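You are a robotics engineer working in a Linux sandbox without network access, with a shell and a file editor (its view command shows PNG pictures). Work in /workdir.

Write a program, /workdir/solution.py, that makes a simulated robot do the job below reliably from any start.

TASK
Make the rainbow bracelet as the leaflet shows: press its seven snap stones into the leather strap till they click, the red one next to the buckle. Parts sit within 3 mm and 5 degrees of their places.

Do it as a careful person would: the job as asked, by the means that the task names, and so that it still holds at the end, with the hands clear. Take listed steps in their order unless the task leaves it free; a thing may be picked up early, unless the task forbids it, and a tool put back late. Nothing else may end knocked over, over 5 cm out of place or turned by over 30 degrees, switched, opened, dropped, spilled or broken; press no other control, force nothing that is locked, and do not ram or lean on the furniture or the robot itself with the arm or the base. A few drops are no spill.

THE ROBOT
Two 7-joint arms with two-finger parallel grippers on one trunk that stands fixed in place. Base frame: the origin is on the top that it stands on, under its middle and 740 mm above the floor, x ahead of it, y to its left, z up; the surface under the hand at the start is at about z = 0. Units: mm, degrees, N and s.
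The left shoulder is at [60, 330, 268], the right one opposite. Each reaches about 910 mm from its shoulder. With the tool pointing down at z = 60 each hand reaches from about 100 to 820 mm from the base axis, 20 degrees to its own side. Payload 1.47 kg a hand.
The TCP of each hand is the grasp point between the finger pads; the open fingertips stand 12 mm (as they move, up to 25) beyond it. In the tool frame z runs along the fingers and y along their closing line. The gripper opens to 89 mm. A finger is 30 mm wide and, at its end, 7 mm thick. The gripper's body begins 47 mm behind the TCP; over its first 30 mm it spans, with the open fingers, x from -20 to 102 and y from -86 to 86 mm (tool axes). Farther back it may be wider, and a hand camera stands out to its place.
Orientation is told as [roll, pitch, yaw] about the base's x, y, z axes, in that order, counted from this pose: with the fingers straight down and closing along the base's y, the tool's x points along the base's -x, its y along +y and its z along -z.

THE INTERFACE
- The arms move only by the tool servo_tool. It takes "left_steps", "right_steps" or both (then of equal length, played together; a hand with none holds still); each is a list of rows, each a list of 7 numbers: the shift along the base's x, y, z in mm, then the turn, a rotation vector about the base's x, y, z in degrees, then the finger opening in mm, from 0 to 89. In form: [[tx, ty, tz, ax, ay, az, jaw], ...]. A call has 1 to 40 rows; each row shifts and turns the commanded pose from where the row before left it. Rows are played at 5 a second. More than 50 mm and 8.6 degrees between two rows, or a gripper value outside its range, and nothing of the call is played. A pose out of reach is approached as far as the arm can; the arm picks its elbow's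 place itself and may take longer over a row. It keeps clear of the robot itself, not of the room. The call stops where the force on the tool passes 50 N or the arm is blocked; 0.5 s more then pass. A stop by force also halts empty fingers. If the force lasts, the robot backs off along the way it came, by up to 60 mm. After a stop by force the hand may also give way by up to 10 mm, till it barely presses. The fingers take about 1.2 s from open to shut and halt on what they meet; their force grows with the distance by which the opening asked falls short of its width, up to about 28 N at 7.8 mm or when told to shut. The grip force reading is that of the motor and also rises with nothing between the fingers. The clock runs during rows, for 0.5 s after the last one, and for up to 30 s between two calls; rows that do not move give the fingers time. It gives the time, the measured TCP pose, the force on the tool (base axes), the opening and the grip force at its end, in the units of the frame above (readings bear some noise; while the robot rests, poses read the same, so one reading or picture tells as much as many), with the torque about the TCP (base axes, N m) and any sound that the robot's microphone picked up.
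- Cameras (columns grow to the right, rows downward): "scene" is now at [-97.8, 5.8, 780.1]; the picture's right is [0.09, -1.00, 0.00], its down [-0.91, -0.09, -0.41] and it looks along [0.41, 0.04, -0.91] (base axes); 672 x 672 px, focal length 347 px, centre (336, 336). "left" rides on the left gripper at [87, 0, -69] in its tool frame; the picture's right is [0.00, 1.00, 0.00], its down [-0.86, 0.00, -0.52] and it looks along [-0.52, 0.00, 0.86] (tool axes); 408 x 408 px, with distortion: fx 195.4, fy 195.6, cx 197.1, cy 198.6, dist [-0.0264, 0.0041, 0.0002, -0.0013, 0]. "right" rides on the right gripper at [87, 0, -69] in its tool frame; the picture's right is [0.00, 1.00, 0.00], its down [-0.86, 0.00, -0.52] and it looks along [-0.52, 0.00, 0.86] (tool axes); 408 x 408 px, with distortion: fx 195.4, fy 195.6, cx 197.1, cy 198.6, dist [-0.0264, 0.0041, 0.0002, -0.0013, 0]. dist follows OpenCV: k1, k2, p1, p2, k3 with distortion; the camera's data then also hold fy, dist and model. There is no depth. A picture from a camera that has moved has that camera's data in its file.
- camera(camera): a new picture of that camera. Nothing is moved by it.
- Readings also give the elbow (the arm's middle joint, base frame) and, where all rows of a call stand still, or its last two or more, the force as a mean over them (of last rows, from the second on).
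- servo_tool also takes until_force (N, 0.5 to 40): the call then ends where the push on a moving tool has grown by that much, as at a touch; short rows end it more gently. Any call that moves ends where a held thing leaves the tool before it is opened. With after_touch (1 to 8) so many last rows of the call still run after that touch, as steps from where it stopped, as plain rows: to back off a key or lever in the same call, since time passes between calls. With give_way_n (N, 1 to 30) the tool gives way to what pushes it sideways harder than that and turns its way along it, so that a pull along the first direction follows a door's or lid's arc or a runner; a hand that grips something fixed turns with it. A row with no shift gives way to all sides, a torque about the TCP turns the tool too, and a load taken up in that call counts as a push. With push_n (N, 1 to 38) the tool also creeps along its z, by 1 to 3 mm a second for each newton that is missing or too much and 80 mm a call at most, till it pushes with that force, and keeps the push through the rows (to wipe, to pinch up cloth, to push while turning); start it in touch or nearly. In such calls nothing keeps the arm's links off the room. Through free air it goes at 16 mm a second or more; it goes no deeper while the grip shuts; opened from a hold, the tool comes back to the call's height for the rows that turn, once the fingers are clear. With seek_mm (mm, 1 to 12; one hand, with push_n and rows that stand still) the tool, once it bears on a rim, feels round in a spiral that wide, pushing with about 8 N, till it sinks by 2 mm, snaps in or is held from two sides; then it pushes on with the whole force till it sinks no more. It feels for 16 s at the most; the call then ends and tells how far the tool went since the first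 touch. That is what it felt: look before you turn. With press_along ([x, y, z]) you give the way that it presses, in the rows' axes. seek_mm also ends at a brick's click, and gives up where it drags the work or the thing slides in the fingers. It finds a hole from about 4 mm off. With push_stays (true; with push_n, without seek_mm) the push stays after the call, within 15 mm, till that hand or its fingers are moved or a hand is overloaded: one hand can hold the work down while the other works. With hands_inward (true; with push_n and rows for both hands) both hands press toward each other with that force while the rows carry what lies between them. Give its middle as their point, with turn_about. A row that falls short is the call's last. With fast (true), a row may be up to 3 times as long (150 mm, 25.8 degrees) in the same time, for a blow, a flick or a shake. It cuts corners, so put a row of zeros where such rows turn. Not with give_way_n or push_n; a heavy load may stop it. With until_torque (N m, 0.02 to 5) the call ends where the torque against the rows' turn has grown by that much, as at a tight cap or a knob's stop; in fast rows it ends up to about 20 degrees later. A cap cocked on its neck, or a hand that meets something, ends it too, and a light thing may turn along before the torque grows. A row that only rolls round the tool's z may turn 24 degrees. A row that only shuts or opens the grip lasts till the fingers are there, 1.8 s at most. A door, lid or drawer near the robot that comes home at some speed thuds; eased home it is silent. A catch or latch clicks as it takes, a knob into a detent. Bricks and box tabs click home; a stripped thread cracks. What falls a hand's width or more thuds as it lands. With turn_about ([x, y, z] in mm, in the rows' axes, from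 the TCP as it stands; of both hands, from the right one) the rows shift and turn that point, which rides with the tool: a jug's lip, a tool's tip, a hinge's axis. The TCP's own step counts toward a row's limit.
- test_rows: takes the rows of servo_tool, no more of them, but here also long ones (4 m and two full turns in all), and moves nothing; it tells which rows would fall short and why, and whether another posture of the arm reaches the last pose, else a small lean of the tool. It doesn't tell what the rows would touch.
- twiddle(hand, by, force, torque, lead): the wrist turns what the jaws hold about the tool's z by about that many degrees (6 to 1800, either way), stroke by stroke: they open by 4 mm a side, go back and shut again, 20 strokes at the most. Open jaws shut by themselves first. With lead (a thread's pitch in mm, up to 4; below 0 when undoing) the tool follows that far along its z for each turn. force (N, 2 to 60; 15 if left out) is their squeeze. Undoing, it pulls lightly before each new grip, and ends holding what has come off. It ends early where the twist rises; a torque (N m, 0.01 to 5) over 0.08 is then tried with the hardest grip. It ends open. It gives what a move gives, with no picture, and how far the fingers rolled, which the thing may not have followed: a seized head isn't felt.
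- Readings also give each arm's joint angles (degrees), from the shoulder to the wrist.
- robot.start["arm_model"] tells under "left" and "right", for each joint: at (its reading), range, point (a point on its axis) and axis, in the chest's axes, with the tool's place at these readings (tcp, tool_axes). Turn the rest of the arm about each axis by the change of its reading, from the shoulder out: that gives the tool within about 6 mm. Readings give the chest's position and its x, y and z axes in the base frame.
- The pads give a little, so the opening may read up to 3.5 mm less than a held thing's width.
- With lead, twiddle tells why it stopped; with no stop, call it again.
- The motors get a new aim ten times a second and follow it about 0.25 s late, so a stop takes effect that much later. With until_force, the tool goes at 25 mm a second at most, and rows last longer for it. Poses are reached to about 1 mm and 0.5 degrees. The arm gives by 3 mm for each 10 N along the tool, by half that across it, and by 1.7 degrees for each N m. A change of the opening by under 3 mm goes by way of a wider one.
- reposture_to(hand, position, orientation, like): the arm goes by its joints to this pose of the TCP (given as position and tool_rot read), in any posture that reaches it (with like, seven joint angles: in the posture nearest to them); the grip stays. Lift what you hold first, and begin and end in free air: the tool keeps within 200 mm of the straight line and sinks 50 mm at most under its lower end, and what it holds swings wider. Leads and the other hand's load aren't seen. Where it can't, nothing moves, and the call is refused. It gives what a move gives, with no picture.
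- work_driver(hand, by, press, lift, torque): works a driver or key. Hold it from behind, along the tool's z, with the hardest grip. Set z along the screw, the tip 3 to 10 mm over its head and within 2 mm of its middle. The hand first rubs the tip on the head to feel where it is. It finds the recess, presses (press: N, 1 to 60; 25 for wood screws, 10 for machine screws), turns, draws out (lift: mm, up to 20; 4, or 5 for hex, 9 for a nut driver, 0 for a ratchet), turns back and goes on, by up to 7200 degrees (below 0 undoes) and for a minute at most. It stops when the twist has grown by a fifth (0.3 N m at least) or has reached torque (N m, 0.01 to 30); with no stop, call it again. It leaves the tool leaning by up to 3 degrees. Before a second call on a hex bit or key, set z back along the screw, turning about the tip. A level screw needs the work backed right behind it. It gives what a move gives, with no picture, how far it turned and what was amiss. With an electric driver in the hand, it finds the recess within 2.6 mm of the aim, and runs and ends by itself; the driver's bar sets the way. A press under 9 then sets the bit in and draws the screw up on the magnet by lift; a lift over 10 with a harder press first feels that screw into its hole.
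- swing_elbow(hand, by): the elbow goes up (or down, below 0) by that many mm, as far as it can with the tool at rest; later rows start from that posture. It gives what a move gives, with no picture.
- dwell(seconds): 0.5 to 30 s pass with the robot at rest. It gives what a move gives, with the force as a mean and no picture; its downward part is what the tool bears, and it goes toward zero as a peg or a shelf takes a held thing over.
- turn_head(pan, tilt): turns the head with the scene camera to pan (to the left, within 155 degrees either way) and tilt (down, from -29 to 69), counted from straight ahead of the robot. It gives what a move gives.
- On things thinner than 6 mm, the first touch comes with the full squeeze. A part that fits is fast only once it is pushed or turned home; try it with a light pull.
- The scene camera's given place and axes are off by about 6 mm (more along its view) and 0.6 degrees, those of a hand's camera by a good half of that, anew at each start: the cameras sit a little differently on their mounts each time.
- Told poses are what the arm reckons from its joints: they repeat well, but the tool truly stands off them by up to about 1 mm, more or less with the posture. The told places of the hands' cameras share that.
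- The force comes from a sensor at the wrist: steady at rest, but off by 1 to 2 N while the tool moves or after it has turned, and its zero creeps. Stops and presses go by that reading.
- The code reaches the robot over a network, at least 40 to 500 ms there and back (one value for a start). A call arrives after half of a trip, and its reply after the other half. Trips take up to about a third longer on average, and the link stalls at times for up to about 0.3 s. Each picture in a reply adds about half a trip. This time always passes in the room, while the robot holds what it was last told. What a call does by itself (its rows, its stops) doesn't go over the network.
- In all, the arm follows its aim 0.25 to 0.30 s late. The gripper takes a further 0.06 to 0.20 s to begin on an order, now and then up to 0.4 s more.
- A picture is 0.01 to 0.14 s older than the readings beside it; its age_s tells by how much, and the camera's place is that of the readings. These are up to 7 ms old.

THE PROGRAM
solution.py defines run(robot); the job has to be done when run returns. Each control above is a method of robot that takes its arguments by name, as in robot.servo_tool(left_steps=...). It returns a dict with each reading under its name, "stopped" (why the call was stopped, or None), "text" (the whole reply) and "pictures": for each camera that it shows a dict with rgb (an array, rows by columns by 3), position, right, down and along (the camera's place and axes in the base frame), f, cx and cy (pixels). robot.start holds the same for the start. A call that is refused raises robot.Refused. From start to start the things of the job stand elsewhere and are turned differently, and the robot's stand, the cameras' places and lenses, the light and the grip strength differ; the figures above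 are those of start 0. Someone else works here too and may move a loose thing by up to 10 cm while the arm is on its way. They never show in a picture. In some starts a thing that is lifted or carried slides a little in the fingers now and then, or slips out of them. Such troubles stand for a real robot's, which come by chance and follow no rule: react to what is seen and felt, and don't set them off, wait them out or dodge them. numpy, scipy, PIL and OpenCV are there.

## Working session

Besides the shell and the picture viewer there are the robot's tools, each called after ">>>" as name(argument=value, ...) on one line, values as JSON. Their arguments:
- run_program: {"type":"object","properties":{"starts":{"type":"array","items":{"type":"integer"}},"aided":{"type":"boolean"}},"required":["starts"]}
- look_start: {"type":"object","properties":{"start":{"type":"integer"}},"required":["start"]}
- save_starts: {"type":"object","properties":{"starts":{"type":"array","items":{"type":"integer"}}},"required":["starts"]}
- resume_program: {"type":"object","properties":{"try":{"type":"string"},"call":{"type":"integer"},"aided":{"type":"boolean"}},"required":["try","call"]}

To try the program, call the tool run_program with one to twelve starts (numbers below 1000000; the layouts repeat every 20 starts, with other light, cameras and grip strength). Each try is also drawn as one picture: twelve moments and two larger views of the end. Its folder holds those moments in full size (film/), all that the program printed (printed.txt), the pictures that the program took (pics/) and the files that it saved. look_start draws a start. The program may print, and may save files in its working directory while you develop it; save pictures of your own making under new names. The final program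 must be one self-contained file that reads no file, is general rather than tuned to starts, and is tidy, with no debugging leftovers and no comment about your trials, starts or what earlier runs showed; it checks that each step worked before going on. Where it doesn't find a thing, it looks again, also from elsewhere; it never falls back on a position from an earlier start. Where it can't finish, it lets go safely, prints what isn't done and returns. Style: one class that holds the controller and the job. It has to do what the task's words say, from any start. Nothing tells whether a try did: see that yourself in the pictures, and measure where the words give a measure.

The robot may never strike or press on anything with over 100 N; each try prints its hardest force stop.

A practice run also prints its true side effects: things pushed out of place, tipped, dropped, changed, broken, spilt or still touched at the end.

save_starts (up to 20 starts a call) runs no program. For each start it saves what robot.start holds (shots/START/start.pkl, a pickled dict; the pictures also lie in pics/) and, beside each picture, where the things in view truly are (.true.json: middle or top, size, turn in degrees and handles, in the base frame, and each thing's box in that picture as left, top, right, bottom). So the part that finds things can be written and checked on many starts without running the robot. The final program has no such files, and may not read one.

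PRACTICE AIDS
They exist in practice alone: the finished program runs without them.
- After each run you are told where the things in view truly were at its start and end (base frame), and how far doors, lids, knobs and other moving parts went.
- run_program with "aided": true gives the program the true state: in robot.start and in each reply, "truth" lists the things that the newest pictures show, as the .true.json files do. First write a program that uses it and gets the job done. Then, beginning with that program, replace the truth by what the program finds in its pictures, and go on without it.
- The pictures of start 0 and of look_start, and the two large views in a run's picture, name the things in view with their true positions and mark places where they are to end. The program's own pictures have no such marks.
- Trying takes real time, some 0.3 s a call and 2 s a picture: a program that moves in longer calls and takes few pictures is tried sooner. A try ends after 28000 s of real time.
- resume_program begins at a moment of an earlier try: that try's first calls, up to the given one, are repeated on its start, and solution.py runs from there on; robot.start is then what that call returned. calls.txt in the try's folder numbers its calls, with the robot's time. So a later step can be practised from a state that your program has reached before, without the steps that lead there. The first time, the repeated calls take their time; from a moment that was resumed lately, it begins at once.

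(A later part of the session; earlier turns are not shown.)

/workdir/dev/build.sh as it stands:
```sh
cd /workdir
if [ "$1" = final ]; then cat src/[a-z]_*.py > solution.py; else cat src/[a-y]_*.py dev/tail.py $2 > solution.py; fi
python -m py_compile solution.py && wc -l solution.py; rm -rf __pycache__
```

>>> run_program(starts=[70,71,72,73,74,75,76,77,78,79])

```text
start 70: the program ran to its end; ended at 293 s after 248 calls; force stops 0; side effects: none; picture: runs/020_start70/film.png
truly, at the start (base frame, mm): red snap stone middle [209.0, -173.0, 8.0], turned -106.0 degrees; orange snap stone middle [343.0, 49.0, 12.0], turned -90.0 degrees; yellow snap stone middle [226.0, -4.0, 8.0], turned -166.0 degrees; green snap stone middle [342.0, 149.0, 12.0], turned -90.0 degrees; teal snap stone middle [256.0, -138.0, 8.0], turned -101.0 degrees; blue snap stone middle [229.0, 127.0, 8.0], turned -5.0 degrees; purple snap stone middle [228.0, -96.0, 8.0], turned -56.0 degrees; leaflet middle [519.0, -560.0, 133.0], turned -90.0 degrees; leaflet middle [512.0, -70.0, 133.0], turned -89.0 degrees; letter t punch middle [343.0, -470.0, 16.0], turned 0.0 degrees; star punch middle [343.0, -419.0, 16.0], turned -96.0 degrees; white snap stone middle [343.0, 99.0, 12.0], turned -90.0 degrees; letter y punch middle [343.0, -521.0, 16.0], turned 93.0 degrees; letter l punch middle [343.0, -368.0, 16.0], turned 90.0 degrees; black snap stone middle [343.0, -1.0, 12.0], turned -90.0 degrees; type tray middle [315.0, -470.0, 6.0], turned -90.0 degrees
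truly, at the end (base frame, mm): red snap stone middle [175.0, 115.0, 26.0], turned -106.0 degrees; orange snap stone middle [175.0, 90.0, 26.0], turned -82.0 degrees; yellow snap stone middle [175.0, 65.0, 26.0], turned 104.0 degrees; green snap stone middle [175.0, 40.0, 26.0], turned -104.0 degrees; teal snap stone middle [175.0, 15.0, 26.0], turned -124.0 degrees; blue snap stone middle [175.0, -10.0, 26.0], turned -96.0 degrees; purple snap stone middle [175.0, -35.0, 26.0], turned -147.0 degrees; letter v punch middle [287.0, -419.0, 16.0], turned 90.0 degrees; letter k punch middle [287.0, -368.0, 16.0], turned -90.0 degrees; star punch middle [343.0, -419.0, 16.0], turned -96.0 degrees; letter l punch middle [343.0, -368.0, 16.0], turned 90.0 degrees; heart punch middle [287.0, -470.0, 16.0], turned -86.0 degrees; letter t punch middle [343.0, -470.0, 16.0], turned 0.0 degrees; type tray middle [315.0, -470.0, 6.0], turned -90.0 degrees; letter u punch middle [287.0, -521.0, 16.0], turned 0.0 degrees; letter y punch middle [343.0, -521.0, 16.0], turned 93.0 degrees
All seven stones are snapped in.

start 71: the program ran to its end; ended at 368 s after 253 calls; force stops 0; side effects: none; picture: runs/020_start71/film.png
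truly, at the start (base frame, mm): red snap stone middle [194.0, -148.0, 8.0], turned 78.0 degrees; orange snap stone middle [295.0, -60.0, 12.0], turned -90.0 degrees; yellow snap stone middle [245.0, -60.0, 12.0], turned -90.0 degrees; green snap stone middle [347.0, 109.0, 8.0], turned 153.0 degrees; teal snap stone middle [314.0, -242.0, 8.0], turned -58.0 degrees; blue snap stone middle [198.0, -47.0, 8.0], turned -82.0 degrees; purple snap stone middle [198.0, -3.0, 8.0], turned -31.0 degrees; leaflet middle [469.0, -660.0, 133.0], turned -90.0 degrees; leaflet middle [456.0, -180.0, 133.0], turned -92.0 degrees; letter l punch middle [293.0, -468.0, 16.0], turned 90.0 degrees; star punch middle [293.0, -519.0, 16.0], turned -96.0 degrees; letter t punch middle [293.0, -570.0, 16.0], turned 0.0 degrees; letter k punch middle [237.0, -468.0, 16.0], turned -90.0 degrees; letter y punch middle [293.0, -621.0, 16.0], turned 93.0 degrees; letter v punch middle [237.0, -519.0, 16.0], turned 90.0 degrees; type tray middle [265.0, -570.0, 6.0], turned -90.0 degrees
truly, at the end (base frame, mm): red snap stone middle [125.0, 15.0, 26.0], turned 78.0 degrees; orange snap stone middle [125.0, -10.0, 26.0], turned -82.0 degrees; yellow snap stone middle [125.0, -35.0, 26.0], turned -76.0 degrees; green snap stone middle [125.0, -60.0, 26.0], turned 169.0 degrees; teal snap stone middle [125.0, -85.0, 26.0], turned -58.0 degrees; blue snap stone middle [125.0, -110.0, 26.0], turned 9.0 degrees; purple snap stone middle [125.0, -135.0, 26.0], turned 58.0 degrees; letter l punch middle [293.0, -468.0, 16.0], turned 90.0 degrees; letter k punch middle [237.0, -468.0, 16.0], turned -90.0 degrees; star punch middle [293.0, -519.0, 16.0], turned -96.0 degrees; letter v punch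 middle [237.0, -519.0, 16.0], turned 90.0 degrees; letter t punch middle [293.0, -570.0, 16.0], turned 0.0 degrees; leaflet middle [456.0, -180.0, 133.0], turned -92.0 degrees; heart punch middle [237.0, -570.0, 16.0], turned -86.0 degrees; type tray middle [265.0, -570.0, 6.0], turned -90.0 degrees; letter y punch middle [293.0, -621.0, 16.0], turned 93.0 degrees
All seven stones are snapped in.

start 72: the program ran to its end; ended at 282 s after 234 calls; force stops 0; side effects: none; picture: runs/020_start72/film.png
truly, at the start (base frame, mm): red snap stone middle [139.0, -204.0, 8.0], turned -33.0 degrees; orange snap stone middle [333.0, -15.0, 8.0], turned 19.0 degrees; yellow snap stone middle [172.0, -28.0, 8.0], turned -13.0 degrees; green snap stone middle [280.0, 76.0, 12.0], turned -81.0 degrees; teal snap stone middle [317.0, -225.0, 8.0], turned -63.0 degrees; blue snap stone middle [173.0, 64.0, 8.0], turned 81.0 degrees; purple snap stone middle [253.0, -79.0, 12.0], turned -81.0 degrees; leaflet middle [464.0, -30.0, 133.0], turned -89.0 degrees; leaflet middle [469.0, -610.0, 133.0], turned -90.0 degrees; black snap stone middle [303.0, -72.0, 12.0], turned -81.0 degrees; white snap stone middle [288.0, 27.0, 12.0], turned -81.0 degrees; snap display pad middle [271.0, -26.0, 4.0], turned -81.0 degrees; letter t punch middle [293.0, -520.0, 16.0], turned 0.0 degrees; star punch middle [293.0, -469.0, 16.0], turned -96.0 degrees; letter y punch middle [293.0, -571.0, 16.0], turned 93.0 degrees; letter l punch middle [293.0, -418.0, 16.0], turned 90.0 degrees
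truly, at the end (base frame, mm): red snap stone middle [125.0, 65.0, 26.0], turned -11.0 degrees; orange snap stone middle [125.0, 40.0, 26.0], turned -79.0 degrees; yellow snap stone middle [125.0, 15.0, 26.0], turned -64.0 degrees; green snap stone middle [125.0, -10.0, 26.0], turned -74.0 degrees; teal snap stone middle [125.0, -35.0, 26.0], turned -63.0 degrees; blue snap stone middle [125.0, -60.0, 26.0], turned 27.0 degrees; purple snap stone middle [125.0, -85.0, 26.0], turned -14.0 degrees; letter l punch middle [293.0, -418.0, 16.0], turned 90.0 degrees; letter k punch middle [237.0, -418.0, 16.0], turned -90.0 degrees; star punch middle [293.0, -469.0, 16.0], turned -96.0 degrees; letter v punch middle [237.0, -469.0, 16.0], turned 90.0 degrees; letter t punch middle [293.0, -520.0, 16.0], turned 0.0 degrees; heart punch middle [237.0, -520.0, 16.0], turned -86.0 degrees; type tray middle [265.0, -520.0, 6.0], turned -90.0 degrees; letter y punch middle [293.0, -571.0, 16.0], turned 93.0 degrees; leaflet middle [469.0, -610.0, 133.0], turned -90.0 degrees
All seven stones are snapped in.

start 73: the program ran to its end; ended at 506 s after 384 calls; force stops 0; side effects: none; picture: runs/020_start73/film.png
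truly, at the start (base frame, mm): red snap stone middle [201.0, -62.0, 8.0], turned -78.0 degrees; orange snap stone middle [342.0, 76.0, 8.0], turned 158.0 degrees; yellow snap stone middle [171.0, 117.0, 8.0], turned -146.0 degrees; green snap stone middle [181.0, 351.0, 8.0], turned 132.0 degrees; teal snap stone middle [257.0, -78.0, 8.0], turned -95.0 degrees; blue snap stone middle [172.0, 204.0, 8.0], turned -160.0 degrees; purple snap stone middle [199.0, 46.0, 8.0], turned -173.0 degrees; leaflet middle [469.0, 90.0, 133.0], turned -90.0 degrees; white snap stone middle [295.0, 140.0, 12.0], turned -90.0 degrees; black snap stone middle [295.0, 40.0, 12.0], turned -90.0 degrees; pink snap stone middle [245.0, 140.0, 12.0], turned -90.0 degrees; snap display pad middle [270.0, 90.0, 4.0], turned -90.0 degrees; letter l punch middle [293.0, -318.0, 16.0], turned 90.0 degrees; letter k punch middle [237.0, -318.0, 16.0], turned -90.0 degrees; star punch middle [293.0, -369.0, 16.0], turned -96.0 degrees; letter v punch middle [237.0, -369.0, 16.0], turned 90.0 degrees
truly, at the end (base frame, mm): red snap stone middle [125.0, 165.0, 26.0], turned -77.0 degrees; orange snap stone middle [125.0, 140.0, 26.0], turned -120.0 degrees; yellow snap stone middle [125.0, 115.0, 26.0], turned 124.0 degrees; green snap stone middle [125.0, 90.0, 26.0], turned -169.0 degrees; teal snap stone middle [125.0, 65.0, 26.0], turned -95.0 degrees; blue snap stone middle [125.0, 40.0, 26.0], turned 72.0 degrees; purple snap stone middle [125.0, 15.0, 26.0], turned 97.0 degrees; leaflet middle [469.0, -510.0, 133.0], turned -90.0 degrees; letter t punch middle [293.0, -420.0, 16.0], turned 0.0 degrees; star punch middle [293.0, -369.0, 16.0], turned -96.0 degrees; heart punch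 middle [237.0, -420.0, 16.0], turned -86.0 degrees; letter v punch middle [237.0, -369.0, 16.0], turned 90.0 degrees; letter y punch middle [293.0, -471.0, 16.0], turned 93.0 degrees; letter l punch middle [293.0, -318.0, 16.0], turned 90.0 degrees; letter u punch middle [237.0, -471.0, 16.0], turned 0.0 degrees; type tray middle [265.0, -420.0, 6.0], turned -90.0 degrees
All seven stones are snapped in.

start 74: the program ran to its end; ended at 315 s after 250 calls; force stops 0; side effects: none; picture: runs/020_start74/film.png
truly, at the start (base frame, mm): red snap stone middle [221.0, -94.0, 8.0], turned 62.0 degrees; orange snap stone middle [406.0, 99.0, 12.0], turned -87.0 degrees; yellow snap stone middle [292.0, 97.0, 8.0], turned -116.0 degrees; green snap stone middle [417.0, 287.0, 8.0], turned 152.0 degrees; teal snap stone middle [317.0, -194.0, 8.0], turned -7.0 degrees; blue snap stone middle [350.0, 196.0, 12.0], turned -87.0 degrees; purple snap stone middle [290.0, 12.0, 8.0], turned -31.0 degrees; leaflet middle [569.0, 90.0, 133.0], turned -90.0 degrees; white snap stone middle [403.0, 149.0, 12.0], turned -87.0 degrees; black snap stone middle [409.0, 49.0, 12.0], turned -87.0 degrees; pink snap stone middle [353.0, 146.0, 12.0], turned -87.0 degrees; snap display pad middle [381.0, 98.0, 4.0], turned -87.0 degrees; letter l punch middle [393.0, -318.0, 16.0], turned 90.0 degrees; letter k punch middle [337.0, -318.0, 16.0], turned -90.0 degrees; star punch middle [393.0, -369.0, 16.0], turned -96.0 degrees; letter v punch middle [337.0, -369.0, 16.0], turned 90.0 degrees
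truly, at the end (base frame, mm): red snap stone middle [225.0, 165.0, 26.0], turned 61.0 degrees; orange snap stone middle [225.0, 140.0, 26.0], turned -95.0 degrees; yellow snap stone middle [225.0, 115.0, 26.0], turned -117.0 degrees; green snap stone middle [225.0, 90.0, 26.0], turned 150.0 degrees; teal snap stone middle [225.0, 65.0, 26.0], turned 83.0 degrees; blue snap stone middle [225.0, 40.0, 26.0], turned -86.0 degrees; purple snap stone middle [225.0, 15.0, 26.0], turned -122.0 degrees; heart punch middle [337.0, -420.0, 16.0], turned -86.0 degrees; letter v punch middle [337.0, -369.0, 16.0], turned 90.0 degrees; letter u punch middle [337.0, -471.0, 16.0], turned 0.0 degrees; letter k punch middle [337.0, -318.0, 16.0], turned -90.0 degrees; letter t punch middle [393.0, -420.0, 16.0], turned 0.0 degrees; star punch middle [393.0, -369.0, 16.0], turned -96.0 degrees; type tray middle [365.0, -420.0, 6.0], turned -90.0 degrees; letter y punch middle [393.0, -471.0, 16.0], turned 93.0 degrees; letter l punch middle [393.0, -318.0, 16.0], turned 90.0 degrees
All seven stones are snapped in.

start 75: the program ran to its end; ended at 363 s after 251 calls; force stops 0; side effects: none; picture: runs/020_start75/film.png
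truly, at the start (base frame, mm): red snap stone middle [245.0, -212.0, 8.0], turned 55.0 degrees; orange snap stone middle [395.0, 40.0, 12.0], turned -90.0 degrees; yellow snap stone middle [288.0, 38.0, 8.0], turned -108.0 degrees; green snap stone middle [395.0, 140.0, 12.0], turned -90.0 degrees; teal snap stone middle [372.0, -179.0, 8.0], turned 114.0 degrees; blue snap stone middle [280.0, 130.0, 8.0], turned 169.0 degrees; purple snap stone middle [314.0, -35.0, 9.0], turned -91.0 degrees; letter l punch middle [393.0, -368.0, 16.0], turned 90.0 degrees; star punch middle [393.0, -419.0, 16.0], turned -96.0 degrees; letter k punch middle [337.0, -368.0, 16.0], turned -90.0 degrees; letter t punch middle [393.0, -470.0, 16.0], turned 0.0 degrees; leaflet middle [569.0, -560.0, 133.0], turned -90.0 degrees; letter v punch middle [337.0, -419.0, 16.0], turned 90.0 degrees; type tray middle [365.0, -470.0, 6.0], turned -90.0 degrees; heart punch middle [337.0, -470.0, 16.0], turned -86.0 degrees; leaflet middle [553.0, 23.0, 133.0], turned -88.0 degrees
truly, at the end (base frame, mm): red snap stone middle [225.0, 115.0, 26.0], turned 54.0 degrees; orange snap stone middle [225.0, 90.0, 26.0], turned -90.0 degrees; yellow snap stone middle [225.0, 65.0, 26.0], turned -18.0 degrees; green snap stone middle [225.0, 40.0, 26.0], turned -90.0 degrees; teal snap stone middle [225.0, 15.0, 26.0], turned 129.0 degrees; blue snap stone middle [225.0, -10.0, 26.0], turned 80.0 degrees; purple snap stone middle [225.0, -35.0, 26.0], turned 1.0 degrees; letter v punch middle [337.0, -419.0, 16.0], turned 90.0 degrees; letter k punch middle [337.0, -368.0, 16.0], turned -90.0 degrees; heart punch middle [337.0, -470.0, 16.0], turned -86.0 degrees; star punch middle [393.0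, -419.0, 16.0], turned -96.0 degrees; letter l punch middle [393.0, -368.0, 16.0], turned 90.0 degrees; letter t punch middle [393.0, -470.0, 16.0], turned 0.0 degrees; letter u punch middle [337.0, -521.0, 16.0], turned 0.0 degrees; type tray middle [365.0, -470.0, 6.0], turned -90.0 degrees; letter y punch middle [393.0, -521.0, 16.0], turned 93.0 degrees
All seven stones are snapped in.

start 76: the program ran to its end; ended at 281 s after 239 calls; force stops 0; side effects: none; picture: runs/020_start76/film.png
truly, at the start (base frame, mm): red snap stone middle [274.0, -103.0, 8.0], turned 102.0 degrees; orange snap stone middle [395.0, 40.0, 12.0], turned -90.0 degrees; yellow snap stone middle [292.0, -14.0, 8.0], turned -128.0 degrees; green snap stone middle [296.0, 267.0, 8.0], turned -9.0 degrees; teal snap stone middle [354.0, -188.0, 8.0], turned 83.0 degrees; blue snap stone middle [291.0, 134.0, 8.0], turned 22.0 degrees; purple snap stone middle [345.0, -10.0, 12.0], turned -90.0 degrees; leaflet middle [560.0, 124.0, 133.0], turned -89.0 degrees; white snap stone middle [395.0, 90.0, 12.0], turned -90.0 degrees; pink snap stone middle [345.0, 90.0, 12.0], turned -90.0 degrees; snap display pad middle [370.0, 40.0, 4.0], turned -90.0 degrees; letter k punch middle [337.0, -368.0, 16.0], turned -90.0 degrees; letter l punch middle [393.0, -368.0, 16.0], turned 90.0 degrees; black snap stone middle [395.0, -10.0, 12.0], turned -90.0 degrees; letter v punch middle [337.0, -419.0, 16.0], turned 90.0 degrees; star punch middle [393.0, -419.0, 16.0], turned -96.0 degrees
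truly, at the end (base frame, mm): red snap stone middle [225.0, 115.0, 26.0], turned 102.0 degrees; orange snap stone middle [225.0, 90.0, 26.0], turned -75.0 degrees; yellow snap stone middle [225.0, 65.0, 26.0], turned -37.0 degrees; green snap stone middle [225.0, 40.0, 26.0], turned -32.0 degrees; teal snap stone middle [225.0, 15.0, 26.0], turned 149.0 degrees; blue snap stone middle [225.0, -10.0, 26.0], turned 114.0 degrees; purple snap stone middle [225.0, -35.0, 26.0], turned -157.0 degrees; letter v punch middle [337.0, -419.0, 16.0], turned 90.0 degrees; letter k punch middle [337.0, -368.0, 16.0], turned -90.0 degrees; heart punch middle [337.0, -470.0, 16.0], turned -86.0 degrees; star punch middle [393.0, -419.0, 16.0], turned -96.0 degrees; letter l punch middle [393.0, -368.0, 16.0], turned 90.0 degrees; letter t punch middle [393.0, -470.0, 16.0], turned 0.0 degrees; letter u punch middle [337.0, -521.0, 16.0], turned 0.0 degrees; type tray middle [365.0, -470.0, 6.0], turned -90.0 degrees; letter y punch middle [393.0, -521.0, 16.0], turned 93.0 degrees
All seven stones are snapped in.

start 77: the program ran to its end; ended at 387 s after 275 calls; force stops 0; side effects: none; picture: runs/020_start77/film.png
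truly, at the start (base frame, mm): red snap stone middle [229.0, -84.0, 8.0], turned -20.0 degrees; orange snap stone middle [342.0, 96.0, 8.0], turned -48.0 degrees; yellow snap stone middle [195.0, 60.0, 8.0], turned -33.0 degrees; green snap stone middle [326.0, 216.0, 9.0], turned -28.0 degrees; teal snap stone middle [229.0, -129.0, 8.0], turned -113.0 degrees; blue snap stone middle [194.0, 227.0, 8.0], turned -178.0 degrees; purple snap stone middle [251.0, -46.0, 9.0], turned 55.0 degrees; leaflet middle [472.0, 36.0, 133.0], turned -89.0 degrees; letter l punch middle [293.0, -318.0, 16.0], turned 90.0 degrees; white snap stone middle [295.0, 140.0, 12.0], turned -90.0 degrees; pink snap stone middle [245.0, 140.0, 12.0], turned -90.0 degrees; black snap stone middle [295.0, 40.0, 12.0], turned -90.0 degrees; star punch middle [293.0, -369.0, 16.0], turned -96.0 degrees; snap display pad middle [270.0, 90.0, 4.0], turned -90.0 degrees; leaflet middle [469.0, -510.0, 133.0], turned -90.0 degrees; letter k punch middle [237.0, -318.0, 16.0], turned -90.0 degrees
truly, at the end (base frame, mm): red snap stone middle [125.0, 165.0, 26.0], turned -20.0 degrees; orange snap stone middle [125.0, 140.0, 26.0], turned 42.0 degrees; yellow snap stone middle [125.0, 115.0, 26.0], turned -123.0 degrees; green snap stone middle [125.0, 90.0, 26.0], turned 3.0 degrees; teal snap stone middle [125.0, 65.0, 26.0], turned -127.0 degrees; blue snap stone middle [125.0, 40.0, 26.0], turned 127.0 degrees; purple snap stone middle [125.0, 15.0, 26.0], turned -123.0 degrees; leaflet middle [469.0, -510.0, 133.0], turned -90.0 degrees; letter t punch middle [293.0, -420.0, 16.0], turned 0.0 degrees; star punch middle [293.0, -369.0, 16.0], turned -96.0 degrees; heart punch middle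 [237.0, -420.0, 16.0], turned -86.0 degrees; letter v punch middle [237.0, -369.0, 16.0], turned 90.0 degrees; letter y punch middle [293.0, -471.0, 16.0], turned 93.0 degrees; letter l punch middle [293.0, -318.0, 16.0], turned 90.0 degrees; letter u punch middle [237.0, -471.0, 16.0], turned 0.0 degrees; type tray middle [265.0, -420.0, 6.0], turned -90.0 degrees
All seven stones are snapped in.

start 78: the program ran to its end; ended at 388 s after 278 calls; force stops 0; side effects: none; picture: runs/020_start78/film.png
truly, at the start (base frame, mm): red snap stone middle [226.0, -74.0, 8.0], turned 59.0 degrees; orange snap stone middle [376.0, 49.0, 9.0], turned 12.0 degrees; yellow snap stone middle [241.0, 71.0, 8.0], turned 27.0 degrees; green snap stone middle [340.0, 222.0, 8.0], turned -92.0 degrees; teal snap stone middle [358.0, -145.0, 8.0], turned 34.0 degrees; blue snap stone middle [226.0, 188.0, 8.0], turned -27.0 degrees; purple snap stone middle [295.0, -10.0, 12.0], turned -90.0 degrees; leaflet middle [521.0, 76.0, 133.0], turned -88.0 degrees; white snap stone middle [345.0, 90.0, 12.0], turned -90.0 degrees; pink snap stone middle [295.0, 90.0, 12.0], turned -90.0 degrees; letter l punch middle [343.0, -368.0, 16.0], turned 90.0 degrees; snap display pad middle [320.0, 40.0, 4.0], turned -90.0 degrees; black snap stone middle [345.0, -10.0, 12.0], turned -90.0 degrees; letter k punch middle [287.0, -368.0, 16.0], turned -90.0 degrees; star punch middle [343.0, -419.0, 16.0], turned -96.0 degrees; letter v punch middle [287.0, -419.0, 16.0], turned 90.0 degrees
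truly, at the end (base frame, mm): red snap stone middle [175.0, 115.0, 26.0], turned 58.0 degrees; orange snap stone middle [175.0, 90.0, 26.0], turned -24.0 degrees; yellow snap stone middle [175.0, 65.0, 26.0], turned 117.0 degrees; green snap stone middle [175.0, 40.0, 26.0], turned -107.0 degrees; teal snap stone middle [175.0, 15.0, 26.0], turned 41.0 degrees; blue snap stone middle [175.0, -10.0, 26.0], turned -124.0 degrees; purple snap stone middle [175.0, -35.0, 26.0], turned -172.0 degrees; letter v punch middle [287.0, -419.0, 16.0], turned 90.0 degrees; letter k punch middle [287.0, -368.0, 16.0], turned -90.0 degrees; star punch middle [343.0, -419.0, 16.0], turned -96.0 degrees; letter l punch middle [343.0, -368.0, 16.0], turned 90.0 degrees; heart punch middle [287.0, -470.0, 16.0], turned -86.0 degrees; letter t punch middle [343.0, -470.0, 16.0], turned 0.0 degrees; type tray middle [315.0, -470.0, 6.0], turned -90.0 degrees; letter u punch middle [287.0, -521.0, 16.0], turned 0.0 degrees; letter y punch middle [343.0, -521.0, 16.0], turned 93.0 degrees
All seven stones are snapped in.

start 79: the program ran to its end; ended at 308 s after 266 calls; force stops 0; side effects: none; picture: runs/020_start79/film.png
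truly, at the start (base frame, mm): red snap stone middle [299.0, 23.0, 8.0], turned -125.0 degrees; orange snap stone middle [446.0, 152.0, 8.0], turned 119.0 degrees; yellow snap stone middle [345.0, 140.0, 12.0], turned -90.0 degrees; green snap stone middle [303.0, 387.0, 8.0], turned 7.0 degrees; teal snap stone middle [447.0, 74.0, 8.0], turned 4.0 degrees; blue snap stone middle [236.0, 375.0, 8.0], turned -170.0 degrees; purple snap stone middle [314.0, 100.0, 9.0], turned 54.0 degrees; leaflet middle [569.0, 140.0, 133.0], turned -90.0 degrees; black snap stone middle [395.0, 90.0, 12.0], turned -90.0 degrees; letter l punch middle [393.0, -268.0, 16.0], turned 90.0 degrees; letter k punch middle [337.0, -268.0, 16.0], turned -90.0 degrees; star punch middle [393.0, -319.0, 16.0], turned -96.0 degrees; white snap stone middle [395.0, 190.0, 12.0], turned -90.0 degrees; pink snap stone middle [345.0, 190.0, 12.0], turned -90.0 degrees; snap display pad middle [370.0, 140.0, 4.0], turned -90.0 degrees; letter v punch middle [337.0, -319.0, 16.0], turned 90.0 degrees
truly, at the end (base frame, mm): red snap stone middle [225.0, 215.0, 26.0], turned -124.0 degrees; orange snap stone middle [225.0, 190.0, 26.0], turned -167.0 degrees; yellow snap stone middle [225.0, 165.0, 26.0], turned -75.0 degrees; green snap stone middle [225.0, 140.0, 26.0], turned -1.0 degrees; teal snap stone middle [225.0, 115.0, 26.0], turned 71.0 degrees; blue snap stone middle [225.0, 90.0, 26.0], turned 115.0 degrees; purple snap stone middle [225.0, 65.0, 26.0], turned -30.0 degrees; letter u punch middle [337.0, -421.0, 16.0], turned 0.0 degrees; heart punch middle [337.0, -370.0, 16.0], turned -86.0 degrees; letter v punch middle [337.0, -319.0, 16.0], turned 90.0 degrees; letter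 y punch middle [393.0, -421.0, 16.0], turned 93.0 degrees; letter t punch middle [393.0, -370.0, 16.0], turned 0.0 degrees; type tray middle [365.0, -370.0, 6.0], turned -90.0 degrees; type holder middle [220.0, -460.0, 16.0], turned -90.0 degrees; star punch middle [393.0, -319.0, 16.0], turned -96.0 degrees; letter k punch middle [337.0, -268.0, 16.0], turned -90.0 degrees
All seven stones are snapped in.
```

```bash
cd /workdir && cat dev/tail.py && bash dev/build.sh && cat dev/sumlog.py
```

```text
# ======================= development wrapper =======================
import time, pickle, traceback
np.set_printoptions(suppress=True, precision=1, linewidth=220)
LOG = open('log.txt', 'w')
def log(*a):
    print(*a, file=LOG); LOG.flush()
class Spy:
    def __init__(s, r):
        s.r = r; s.start = r.start; s.Refused = r.Refused; s.n = 0; s.T = {}; s.note(r.start); s.clock = 0; s.pics = 0; s.tests = 0
    def note(s, rep):
        for t in rep.get('truth') or []: s.T[t['name'].split()[0]] = t
    def __getattr__(s, name):
        def f(**k):
            s.n += 1
            rep = getattr(s.r, name)(**k); s.note(rep); s.clock = rep.get('clock', s.clock)
            h = 'left' if 'left_steps' in k else 'right' if 'right_steps' in k else k.get('hand')
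            if name == 'servo_tool':
                rows = np.array(k[h + '_steps'])
                log(f"  #{s.n} t{s.clock} {h[0]} {len(rows)}r", rows[:, :3].sum(0), {a: b for a, b in k.items() if 'steps' not in a} or '', 'p', rep[h + '_position'], rep[h + '_tool_rot'], 'F', rep[h + '_force'], 'gap', rep[h + '_finger_gap'], 'HEARD ' + str(rep['heard']) if rep.get('heard') else '', 'STOP ' + rep['stopped'][:150] if rep['stopped'] else '')
            elif name == 'test_rows':
                s.tests += 1
                if 'fall short' in rep['text']: log(f"  #{s.n} test {len(k[h + '_steps'])}r", rep['text'][:170].replace('\n', ' '))
            else:
                s.pics += name == 'camera'
                if name != 'dwell' or rep.get('heard'): log(f"  #{s.n} {name}", k, 'HEARD ' + str(rep['heard']) if rep.get('heard') else '')
            return rep
        return f
class Dev(BraceletMaker):
    def tr(s, c):
        t = s.robot.T.get(c)
        return f"TRUE {t['centre']} tilt {t.get('tilt')}" if t else ''
    def _calibrate(s, h):
        super()._calibrate(h); log('CAL', s.hand, np.round(s.mounts[s.hand], 2).tolist(), np.round(s.board, 2).tolist())
    def _look(s, c):
        v = super()._look(c); v.n = s.robot.n
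        s.meta = getattr(s, 'meta', {}); s.meta[v.n] = dict(mounts=dict(s.mounts), table_colour=dict(s.table_colour), board=s.board, board_seen_by=dict(s.board_seen_by), bare_table=s.bare_table, pad=s.pad, leaflets=s.leaflets, loose=dict(s.loose), spares=s.spares, seated=list(s.seated), hand=s.hand, T=dict(s.robot.T), state={k: x for k, x in s.state.items() if k not in ('pictures', 'truth', 'text')})
        pickle.dump(s.meta, open('meta.pkl', 'wb'))
        return v
    def _take_stock(s, v):
        super()._take_stock(v); log('STOCK', s.board, 'pad', s.pad, 'leaf', s.leaflets, 'bare', len(s.bare_table), '\n   ', s.loose, 'spares', s.spares)
    def _move_on(s, c, g):
        s.c = c; log('ATTEMPT', c, g); super()._move_on(c, g)
    def _measure(s, c):
        p = s.loose[c]; r = super()._measure(c); log('MEASURE', c, s.hand, 'at', p, *((r.crown, s._tilt_to(r.axis), '%.0f' % s._slope(r.axis), np.array(getattr(r, "misfits", []))) if r else ['NONE']), s.tr(c)); return r
    def _fit(s, P, sh, st):
        r = super()._fit(P, sh, st); log('  fit', r.crown, '%.0f' % s._slope(r.axis), np.array(r.misfits), np.array([p.area for p in P])); return r
    def _plan(s, c, st, ms):
        t = time.process_time(); p = super()._plan(c, st, ms)
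        log('PLAN', c, s.hand, 'hold', p.hold.crown, p.hold.lean, 'grip', p.grip.pose, 'set', p.setting.pose, 'cost %.0f' % p.cost, p.seats, 'cpu %.1f' % (time.process_time() - t)); return p
    def _pick(s, c, st, p):
        h = super()._pick(c, st, p); log('HELD', c, h); return h
    def _snap_in(s, g):
        log('SNAP', s.c, g); super()._snap_in(g)
    def _confirm(s, cs):
        cs = list(cs); super()._confirm(cs); log('CONFIRM', cs, [c for c in cs if c not in s.seated], [s.tr(c) for c in cs])
_print = print
def print(*a, **k):
    _print(*a, **k)
    if 'file' not in k: log('PRINT', *a)
def run(robot):
    spy = Spy(robot)
    try: Dev(spy).make()
    except Exception: log(traceback.format_exc()); raise
    print('clock', spy.clock, 'calls', spy.n, 'pics', spy.pics, 'tests', spy.tests)
1269 solution.py
import sys,re,glob,numpy as np
np.set_printoptions(suppress=True,precision=1,linewidth=200)
H=[];L=[];M=[]
for d in sorted(glob.glob('/workdir/runs/'+sys.argv[1]+'_*')):
    ls=open(d+'/log.txt').read().split('\n'); o=[]
    for i,l in enumerate(ls):
        if l.startswith('PLAN'):
            plan=l
            f=next((x for x in ls[i:] if x.startswith('  fit')),None)
            if f: L.append(float(re.findall(r'\[(.*?)\]',f)[1].split()[0]))
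            if ' False ' in l: o.append('VIA:'+l.split()[1])
        if l.startswith('MEASURE') and 'NONE' in l: o.append('NONE:'+l.split()[1])
        if l.startswith('SNAP'):
            g=np.array(re.search(r'\[(.*?)\]',l)[1].split(),float); n=0
            for x in ls[i+1:]:
                if not x.startswith('  #'): break
                if "'until_force': 3.0" in x: n+=1; z=eval(re.search(r' p (\[.*?\])',x)[1])[2]-g[2]; t='snap' in x
                if "'until_force': 11.0" in x: H.append([z,eval(re.search(r' p (\[.*?\])',x)[1])[2]-g[2],t,t or 'snap' in x])
            lean=re.search(r'\] (-?\d+) grip',plan)[1]
            o.append(plan.split()[2][0]+str(n)+('' if lean=='0' else '('+lean+')'))
    print(d.split('/')[-1],*o,'pops',sum('HEARD' in l and 'pop' in l for l in ls),[np.array(eval(re.findall(r'\[.*?\]',l)[1])) for l in ls if l.startswith('CAL')].__repr__().replace('array',''))
H=np.array(H); print(np.percentile(H[H[:,3]==1],[0,10,50,90,100],axis=0).T,H[H[:,3]==0][:,:2].T,'lastlook',np.percentile(L,[50,90,100]))
```

>>> run_program(starts=[65,69,73], aided=true)

```text
start 65: the program ran to its end; ended at 408 s after 246 calls; force stops 0; side effects: none; picture: runs/021_start65/film.png
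truly, at the start (base frame, mm): red snap stone middle [345.0, -60.0, 12.0], turned -90.0 degrees; orange snap stone middle [434.0, 37.0, 8.0], turned -87.0 degrees; yellow snap stone middle [345.0, 40.0, 12.0], turned -90.0 degrees; green snap stone middle [378.0, 220.0, 8.0], turned 89.0 degrees; teal snap stone middle [425.0, -133.0, 8.0], turned -5.0 degrees; blue snap stone middle [337.0, 202.0, 8.0], turned 158.0 degrees; purple snap stone middle [279.0, -40.0, 8.0], turned -51.0 degrees; letter l punch middle [393.0, -368.0, 16.0], turned 90.0 degrees; letter k punch middle [337.0, -368.0, 16.0], turned -90.0 degrees; star punch middle [393.0, -419.0, 16.0], turned -96.0 degrees; letter v punch middle [337.0, -419.0, 16.0], turned 90.0 degrees; pink snap stone middle [345.0, 90.0, 12.0], turned -90.0 degrees; white snap stone middle [395.0, 90.0, 12.0], turned -90.0 degrees; letter t punch middle [393.0, -470.0, 16.0], turned 0.0 degrees; snap display pad middle [370.0, 40.0, 4.0], turned -90.0 degrees; black snap stone middle [395.0, -10.0, 12.0], turned -90.0 degrees
truly, at the end (base frame, mm): red snap stone middle [225.0, 115.0, 26.0], turned -90.0 degrees; orange snap stone middle [225.0, 90.0, 26.0], turned -178.0 degrees; yellow snap stone middle [225.0, 65.0, 26.0], turned -90.0 degrees; green snap stone middle [225.0, 40.0, 26.0], turned -1.0 degrees; teal snap stone middle [225.0, 15.0, 26.0], turned -5.0 degrees; blue snap stone middle [225.0, -10.0, 26.0], turned 158.0 degrees; purple snap stone middle [225.0, -35.0, 26.0], turned -143.0 degrees; letter v punch middle [337.0, -419.0, 16.0], turned 90.0 degrees; letter k punch middle [337.0, -368.0, 16.0], turned -90.0 degrees; heart punch middle [337.0, -470.0, 16.0], turned -86.0 degrees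; star punch middle [393.0, -419.0, 16.0], turned -96.0 degrees; letter l punch middle [393.0, -368.0, 16.0], turned 90.0 degrees; letter t punch middle [393.0, -470.0, 16.0], turned 0.0 degrees; letter u punch middle [337.0, -521.0, 16.0], turned 0.0 degrees; type tray middle [365.0, -470.0, 6.0], turned -90.0 degrees; letter y punch middle [393.0, -521.0, 16.0], turned 93.0 degrees
All seven stones are snapped in.
clock 407.4 calls 246 pics 38 tests 57

start 69: the program ran to its end; ended at 317 s after 241 calls; force stops 0; side effects: none; picture: runs/021_start69/film.png
truly, at the start (base frame, mm): red snap stone middle [206.0, -54.0, 8.0], turned -113.0 degrees; orange snap stone middle [395.0, 171.0, 8.0], turned -169.0 degrees; yellow snap stone middle [115.0, 128.0, 8.0], turned -134.0 degrees; green snap stone middle [287.0, 402.0, 8.0], turned -74.0 degrees; teal snap stone middle [332.0, 4.0, 9.0], turned -107.0 degrees; purple snap stone middle [295.0, 90.0, 12.0], turned -90.0 degrees; leaflet middle [520.0, 118.0, 133.0], turned -91.0 degrees; black snap stone middle [345.0, 90.0, 12.0], turned -90.0 degrees; white snap stone middle [345.0, 190.0, 12.0], turned -90.0 degrees; pink snap stone middle [295.0, 190.0, 12.0], turned -90.0 degrees; snap display pad middle [320.0, 140.0, 4.0], turned -90.0 degrees; letter l punch middle [343.0, -268.0, 16.0], turned 90.0 degrees; letter k punch middle [287.0, -268.0, 16.0], turned -90.0 degrees; star punch middle [343.0, -319.0, 16.0], turned -96.0 degrees
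truly, at the end (base frame, mm): red snap stone middle [175.0, 215.0, 26.0], turned -113.0 degrees; orange snap stone middle [175.0, 190.0, 26.0], turned -94.0 degrees; yellow snap stone middle [175.0, 165.0, 26.0], turned 135.0 degrees; green snap stone middle [175.0, 140.0, 26.0], turned -90.0 degrees; teal snap stone middle [175.0, 115.0, 26.0], turned 79.0 degrees; blue snap stone middle [175.0, 90.0, 26.0], turned -84.0 degrees; purple snap stone middle [175.0, 65.0, 26.0], turned -15.0 degrees; letter u punch middle [287.0, -421.0, 16.0], turned 0.0 degrees; heart punch middle [287.0, -370.0, 16.0], turned -86.0 degrees; letter y punch middle [343.0, -421.0, 16.0], turned 93.0 degrees; letter t punch middle [343.0, -370.0, 16.0], turned 0.0 degrees; letter v punch middle [287.0, -319.0, 16.0], turned 90.0 degrees; star punch middle [343.0, -319.0, 16.0], turned -96.0 degrees; leaflet middle [519.0, -460.0, 133.0], turned -90.0 degrees; type tray middle [315.0, -370.0, 6.0], turned -90.0 degrees; letter k punch middle [287.0, -268.0, 16.0], turned -90.0 degrees
All seven stones are snapped in.
clock 316.8 calls 241 pics 38 tests 55

start 73: the program ran to its end; ended at 508 s after 379 calls; force stops 0; side effects: none; picture: runs/021_start73/film.png
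truly, at the start (base frame, mm): red snap stone middle [201.0, -62.0, 8.0], turned -78.0 degrees; orange snap stone middle [342.0, 76.0, 8.0], turned 158.0 degrees; yellow snap stone middle [171.0, 117.0, 8.0], turned -146.0 degrees; green snap stone middle [181.0, 351.0, 8.0], turned 132.0 degrees; teal snap stone middle [257.0, -78.0, 8.0], turned -95.0 degrees; blue snap stone middle [172.0, 204.0, 8.0], turned -160.0 degrees; purple snap stone middle [199.0, 46.0, 8.0], turned -173.0 degrees; leaflet middle [469.0, 90.0, 133.0], turned -90.0 degrees; white snap stone middle [295.0, 140.0, 12.0], turned -90.0 degrees; black snap stone middle [295.0, 40.0, 12.0], turned -90.0 degrees; pink snap stone middle [245.0, 140.0, 12.0], turned -90.0 degrees; snap display pad middle [270.0, 90.0, 4.0], turned -90.0 degrees; letter l punch middle [293.0, -318.0, 16.0], turned 90.0 degrees; letter k punch middle [237.0, -318.0, 16.0], turned -90.0 degrees; star punch middle [293.0, -369.0, 16.0], turned -96.0 degrees; letter v punch middle [237.0, -369.0, 16.0], turned 90.0 degrees
truly, at the end (base frame, mm): red snap stone middle [125.0, 165.0, 26.0], turned -68.0 degrees; orange snap stone middle [125.0, 140.0, 26.0], turned -120.0 degrees; yellow snap stone middle [125.0, 115.0, 26.0], turned 124.0 degrees; green snap stone middle [125.0, 90.0, 26.0], turned -161.0 degrees; teal snap stone middle [125.0, 65.0, 26.0], turned -94.0 degrees; blue snap stone middle [125.0, 40.0, 26.0], turned 80.0 degrees; purple snap stone middle [125.0, 15.0, 26.0], turned 97.0 degrees; leaflet middle [469.0, -510.0, 133.0], turned -90.0 degrees; letter t punch middle [293.0, -420.0, 16.0], turned 0.0 degrees; star punch middle [293.0, -369.0, 16.0], turned -96.0 degrees; heart punch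 middle [237.0, -420.0, 16.0], turned -86.0 degrees; letter v punch middle [237.0, -369.0, 16.0], turned 90.0 degrees; letter y punch middle [293.0, -471.0, 16.0], turned 93.0 degrees; letter l punch middle [293.0, -318.0, 16.0], turned 90.0 degrees; letter u punch middle [237.0, -471.0, 16.0], turned 0.0 degrees; type tray middle [265.0, -420.0, 6.0], turned -90.0 degrees
Moving the red stone: the fingers didn't close on its rim
All seven stones are snapped in.
clock 507.8 calls 379 pics 45 tests 151
```

```bash
cd /workdir && bash dev/build.sh final && cmp solution.py dev/final_019.py && grep -v ' test ' runs/021_start73/log.txt | cut -c1-230 | sed -n 14,75p; grep -n 'PLAN\|PRINT' runs/021_start73/log.txt | cut -c1-200
```

```text
1207 solution.py
  #21 camera {'camera': 'left'} 
CAL left [-3.33, 3.7, 6.04, 0.1, -0.02, -0.06] [125.85, 90.09, -0.1]
  #23 t47.5 l 14r [176.4 343.6 218.3]  p [299.6, 400.2, 340.5] [0.0, -0.2, -179.9] F [1.7, -0.2, -0.2] gap 26.9  
  #25 t52.4 r 18r [-205.5  489.5 -218.3]  p [95.2, 89.8, 122.3] [0.0, 0.1, 179.8] F [0.7, 3.0, 2.5] gap 26.9  
  #27 camera {'camera': 'right'} 
  #29 t59.3 r 14r [ 28.5 -34.3  -0.7]  p [123.9, 55.8, 120.9] [0.1, 0.1, -100.3] F [0.9, 2.3, 2.2] gap 26.9  
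  #31 camera {'camera': 'right'} 
  #33 t67.8 r 22r [ 0.  68.6  0.7]  p [123.8, 124.2, 120.9] [-0.4, -0.4, 100.1] F [0.4, 2.6, 1.3] gap 26.9  
  #35 camera {'camera': 'right'} 
CAL right [3.38, 2.31, -4.75, 0.11, -0.53, -0.19] [124.91, 89.77, 0.57]
STOCK [124.9  89.8   0.6] pad [270.   91.    0.5] leaf [array([373.,  93.,   0.]), array([ 377., -513.,    0.])] bare 2666 
    {'red': array([201.6, -60. ,  12. ]), 'orange': array([340.5,  77.3,  12. ]), 'yellow': array([170.2, 116.1,  12. ]), 'teal': array([256.5, -77. ,  12. ]), 'blue': array([171.3, 203. ,  12. ]), 'purple': array([199.6,  46.1,  
ATTEMPT red True
  #37 t74.9 r 8r [ 195.3 -141.6  -46.9]  p [318.0, -17.2, 74.6] [0.1, 0.0, 110.1] F [0.8, 2.6, 2.0] gap 26.9  
  #39 camera {'camera': 'right'} 
  #41 t80.4 r 11r [-138.2   80.4   -0.5]  p [180.4, 62.9, 74.4] [0.5, -0.1, -170.1] F [0.5, 3.1, 2.4] gap 26.9  
  #43 camera {'camera': 'right'} 
  fit [201.4 -62.9   8.8] 4 [6.6 6.2] [230.2 231. ]
  fit [201.7 -62.8   9.2] 0 [6.5 8.2] [230.2 231. ]
MEASURE red right at [201.6 -60.   12. ] [201.7 -62.8   9.2] [0. 0. 0.] 0 [6.5 8.2] TRUE [201.0, -62.0, 8.0] tilt 0
PLAN red right hold [ 0.   0.  21.4] 0 grip [201.7 -62.8  30.6   0.    0.  210.6] set [124.2 164.8  48.3   0.    0.  210.6] cost 2 True cpu 0.2
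  #47 t85.9 r 4r [  21.3 -125.5   11.3]  p [200.9, -62.1, 85.7] [-0.3, 0.2, -149.2] F [1.3, 3.2, 2.7] gap 26.9  
  #49 camera {'camera': 'right'} 
  fit [201.2 -62.3   9.2] 0 [1.3] [270.3]
  #50 t90.5 r 8r [  0.6  -0.2 -39.9] {'until_force': 6.0} p [201.7, -62.4, 45.5] [0.1, -0.2, -149.3] F [0.0, 0.1, 0.0] gap 26.9  
  #51 t92.0 r 3r [ -0.5   0.1 -14.9] {'until_force': 6.0} p [201.5, -62.1, 31.1] [0.1, -0.1, -149.2] F [0.0, -0.2, -0.1] gap 26.9  
  #52 t93.7 r 1r [0. 0. 0.]  p [201.3, -62.3, 31.0] [0.3, 0.3, -149.2] F [0.2, -0.4, 0.1] gap 0.0  
  #53 t95.4 r 1r [0. 0. 0.]  p [201.3, -62.3, 31.0] [0.3, 0.3, -149.2] F [0.3, -0.3, 0.1] gap 26.9  
PRINT Moving the red stone: the fingers didn't close on its rim
  #54 t97.1 r 4r [ 0.   0.  49.8]  p [201.4, -62.4, 80.7] [0.1, 0.2, -149.3] F [0.3, -1.0, -0.3] gap 26.9  
ATTEMPT red True
  #56 t99.3 r 4r [  63.3 -107.7   -6.7]  p [264.5, -170.6, 73.4] [-0.2, 0.0, -150.2] F [-0.2, -0.1, 0.0] gap 26.9  
  #58 camera {'camera': 'right'} 
  #60 t104.4 r 8r [-124.8  216.5    0.4]  p [140.1, 46.1, 74.7] [0.0, 0.1, -150.1] F [0.2, -0.2, -0.2] gap 26.9  
  #62 camera {'camera': 'right'} 
  fit [143.3 -88.8   9.2] 5 [ 8.  10.2] [202.3 159.2]
  fit [143.2 -88.7   9.2] 0 [ 6.8 13.5] [202.3 159.2]
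MEASURE red right at [202.2 -61.8  12. ] [143.2 -88.7   9.2] [0. 0. 0.] 0 [ 6.8 13.5] TRUE [143.0, -87.0, 8.0] tilt 0
  #64 t111.6 r 17r [ 160.4 -445.8  265.7]  p [300.0, -400.5, 340.1] [0.1, 0.1, 179.8] F [0.3, 0.0, -0.3] gap 26.9  
PLAN red left hold [-0.5  0.  21.7] -10 grip [143.3 -92.9  30.5  10.    0.1  90.6] set [126.  160.9  48.2  10.    0.1  90.6] cost 23 True cpu 0.2
  #68 t117.4 l 18r [-156.3 -502.1 -255.1]  p [143.0, -102.2, 85.1] [0.2, -10.1, 90.4] F [1.5, -0.4, -0.2] gap 26.9  
  #70 camera {'camera': 'left'} 
  fit [143.7 -87.3   9.2] 0 [2.1] [260.1]
  #71 t122.1 l 9r [  0.5   7.7 -40. ] {'until_force': 6.0} p [144.0, -93.8, 44.8] [0.2, -10.1, 90.5] F [0.1, 0.0, 0.4] gap 26.9  
  #72 t123.6 l 3r [ -0.2   2.2 -14.3] {'until_force': 6.0} p [143.6, -91.6, 31.0] [-0.3, -10.1, 90.6] F [0.0, -0.3, 0.1] gap 26.9  
  #73 t125.1 l 1r [0. 0. 0.]  p [143.5, -91.5, 31.1] [-0.3, -10.0, 90.5] F [0.2, 0.1, 0.2] gap 19.9  
  #74 t126.8 l 4r [ 0.   0.  49.3]  p [144.3, -91.7, 80.0] [-0.3, -10.0, 90.6] F [0.2, 0.1, -0.5] gap 19.9  
HELD red [-0.3 -0.  22.3]
  #76 t130.8 l 10r [-18.3 252.6   0.4]  p [125.8, 160.5, 81.3] [0.1, -10.3, 90.5] F [0.0, 0.1, -0.3] gap 19.9  
  #77 t132.8 l 5r [  0.2   0.4 -23.5] {'until_force': 6.0} p [125.4, 161.2, 57.5] [0.1, -9.8, 90.5] F [-0.1, -0.1, 0.0] gap 19.9  
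  #78 t134.6 l 1r [ 0.5 -0.2  0.2]  p [126.4, 160.9, 57.7] [0.1, -9.8, 90.4] F [0.3, -0.1, -0.2] gap 19.9  
SNAP red [126.  160.9  48.8  10.    0.1  90.6]
  #79 t137.5 l 18r [  0.   0. -18.] {'until_force': 3.0} p [125.3, 160.8, 49.1] [0.1, -9.8, 90.5] F [-1.8, -2.7, -3.1] gap 19.9 HEARD snap STOP stopped in row 10 (left hand): the force on the tool changed by as much as was asked; 
  #80 t139.6 l 9r [ 0.  0. -9.] {'until_force': 11.0} p [125.2, 160.7, 49.1] [0.0, -9.8, 90.5] F [-0.5, -0.7, 0.5] gap 19.9  STOP stopped in row 6 (left hand): the force on the tool changed by as much as was asked; the commanded p
  #81 t141.1 l 1r [0. 0. 0.]  p [126.1, 161.7, 49.2] [0.0, -9.8, 90.5] F [0.2, -0.1, -0.1] gap 26.4  
  #82 t142.8 l 4r [ 0.  0. 55.]  p [125.9, 161.7, 104.3] [0.0, -9.7, 90.5] F [0.2, -0.1, -0.4] gap 26.4  
  #83 camera {'camera': 'left'} 
  fit [125.6 164.8  26.9] 0 [7.5] [289.2]
CONFIRM ['red'] [] ['TRUE [125.0, 165.0, 26.0] tilt 0']
ATTEMPT orange True
  #85 t145.6 l 5r [ 89.6 -84.4 -30.3]  p [216.7, 77.2, 74.1] [0.1, -0.1, 90.1] F [0.3, 0.1, 0.1] gap 26.4  
  #87 camera {'camera': 'left'} 
34:PLAN red right hold [ 0.   0.  21.4] 0 grip [201.7 -62.8  30.6   0.    0.  210.6] set [124.2 164.8  48.3   0.    0.  210.6] cost 2 True cpu 0.2
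42:PRINT Moving the red stone: the fingers didn't close on its rim
53:PLAN red left hold [-0.5  0.  21.7] -10 grip [143.3 -92.9  30.5  10.    0.1  90.6] set [126.  160.9  48.2  10.    0.1  90.6] cost 23 True cpu 0.2
81:PLAN orange left hold [-0.5  0.  21.7] -10 grip [338.   75.5  30.5   1.3  -9.9   7.4] set [125.9 135.9  48.2  10.   -0.   89.9] cost 26 True cpu 0.2
109:PLAN yellow left hold [-11.    0.   21.4] 0 grip [182.8 117.1  30.6   0.    0.  179.9] set [125.9 104.1  48.3   0.    0.   89.9] cost 21 True cpu 0.2
225:PLAN green left hold [-0.9  0.  22.1] -20 grip [190.2 351.7  29.7  -2.8  19.8 188.1] set [307.2 288.1  29.7 -19.3   5.2 255. ] cost 20 False cpu 1.2
252:PLAN green left hold [ 0.   0.  21.4] 0 grip [305.3 279.3  30.6   0.    0.   89.9] set [125.9  90.1  48.3   0.    0.   89.9] cost 10 True cpu 0.2
281:PLAN teal left hold [ 0.   0.  21.4] 0 grip [257.3 -78.5  30.6   0.    0.   89.9] set [125.8  65.1  48.3   0.    0.   89.9] cost 9 True cpu 0.2
312:PLAN blue left hold [11.   0.  21.4] 0 grip [183.  202.8  30.6   0.    0.   -7.6] set [119.1  31.4  48.3   0.    0.  232.4] cost 69 True cpu 0.2
343:PLAN purple left hold [ 0.   0.  21.4] 0 grip [199.8  45.7  30.6   0.    0.  179.9] set [125.7  15.1  48.3   0.    0.   89.9] cost 13 True cpu 0.2
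376:PRINT All seven stones are snapped in.
377:PRINT clock 507.8 calls 379 pics 45 tests 151
```

```bash
cd /workdir && ls runs/019_start69/pics | grep png | tr '\n' ' '; echo; awk '{printf "%s:%s ", $1, substr($4,1,1)}' runs/019_start69/calls.txt | sed 's/[0-9]*:t //g' | cut -c1-1500
```

```text
000_left.png 000_right.png 000_scene.png 011_scene.png 016_left.png 021_left.png 026_left.png 034_right.png 039_right.png 044_right.png 049_right.png 054_right.png 063_right.png 082_right.png 089_left.png 094_left.png 099_left.png 105_left.png 126_left.png 131_left.png 136_left.png 142_left.png 159_right.png 170_right.png 174_scene.png 178_right.png 183_right.png 272_left.png 287_right.png 291_right.png 381_left.png 397_left.png 401_left.png 405_left.png 412_left.png 428_left.png 432_left.png 436_left.png 443_left.png 461_left.png 465_left.png 469_left.png 473_left.png 478_left.png 484_left.png 499_left.png 503_left.png 507_left.png 514_left.png 535_left.png 539_left.png 543_left.png 549_left.png 562_left.png 563_left.png 567_left.png 
1:s 3:s 4:s 6:s 8:d 9:c 11:s 12:d 13:c 15:s 16:d 17:c 19:s 20:d 21:c 23:s 25:s 26:d 27:c 29:s 30:d 31:c 33:s 34:d 35:c 37:s 38:d 39:c 41:s 42:d 43:c 50:s 51:d 52:c 53:s 54:s 55:s 56:s 57:s 59:s 60:s 61:s 62:s 63:s 64:s 65:s 66:s 67:c 69:s 71:s 72:d 73:c 75:s 76:d 77:c 79:s 80:d 81:c 85:s 86:d 87:c 88:s 89:s 90:s 91:s 92:s 93:s 94:s 95:s 96:s 97:s 99:s 100:s 101:s 102:s 103:s 104:s 105:c 107:s 108:d 109:c 111:s 112:d 113:c 117:s 118:d 119:c 120:s 121:s 122:s 123:s 124:s 125:s 126:s 127:s 128:s 130:s 132:s 133:d 134:c 142:s 143:d 144:c 146:s 147:c 149:s 150:d 151:c 153:s 154:d 155:c 237:s 241:s 242:d 243:c 244:s 245:s 246:s 247:s 248:s 249:s 250:s 252:s 254:s 255:d 256:c 258:s 259:d 260:c 342:s 346:s 347:d 348:c 349:s 350:s 351:s 352:s 353:s 355:s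 356:s 357:s 358:s 359:s 361:s 362:d 363:c 365:s 366:d 367:c 369:s 370:d 371:c 375:s 376:d 377:c 378:s 379:s 380:s 381:s 382:s 383:s 385:s 386:s 387:s 388:s 389:s 390:s 391:s 392:c 394:s 395:d 396:c 398:s 399:d 400:c 404:s 405:d 406:c 407:s 408:s 409:s 410:s 411:s 412:s 413:s 414:s 415:s 417:s 418:s 419:s 420:s 421:s 422:s 423:c 425:s 426:d 427:c 429:s 430:d 431:c 433:s 434:d 435:c 437:s 438:d 439:c 443:s 444:d 445:c 446:s 447:s 448:s 449:s 451:s 452:s 453:s 454:s 455:s 456:s 457:s 458:s 459:c 461:s 462:d 463:c 465:s 466:d 467:c 471:s 472:d 473:c 474:s 475:s 476:s 477:s 478:s 479:s 480:s 481:s 482:s 483:s 485:s 486:s 487:s 488:s 489:s 490:s 491:s 492:s 493:c 495:s 496:d 497:c 499:s 500:d 501:c 505:s 506:d 507:c 508:s 509:s 510:s 511:s 
```

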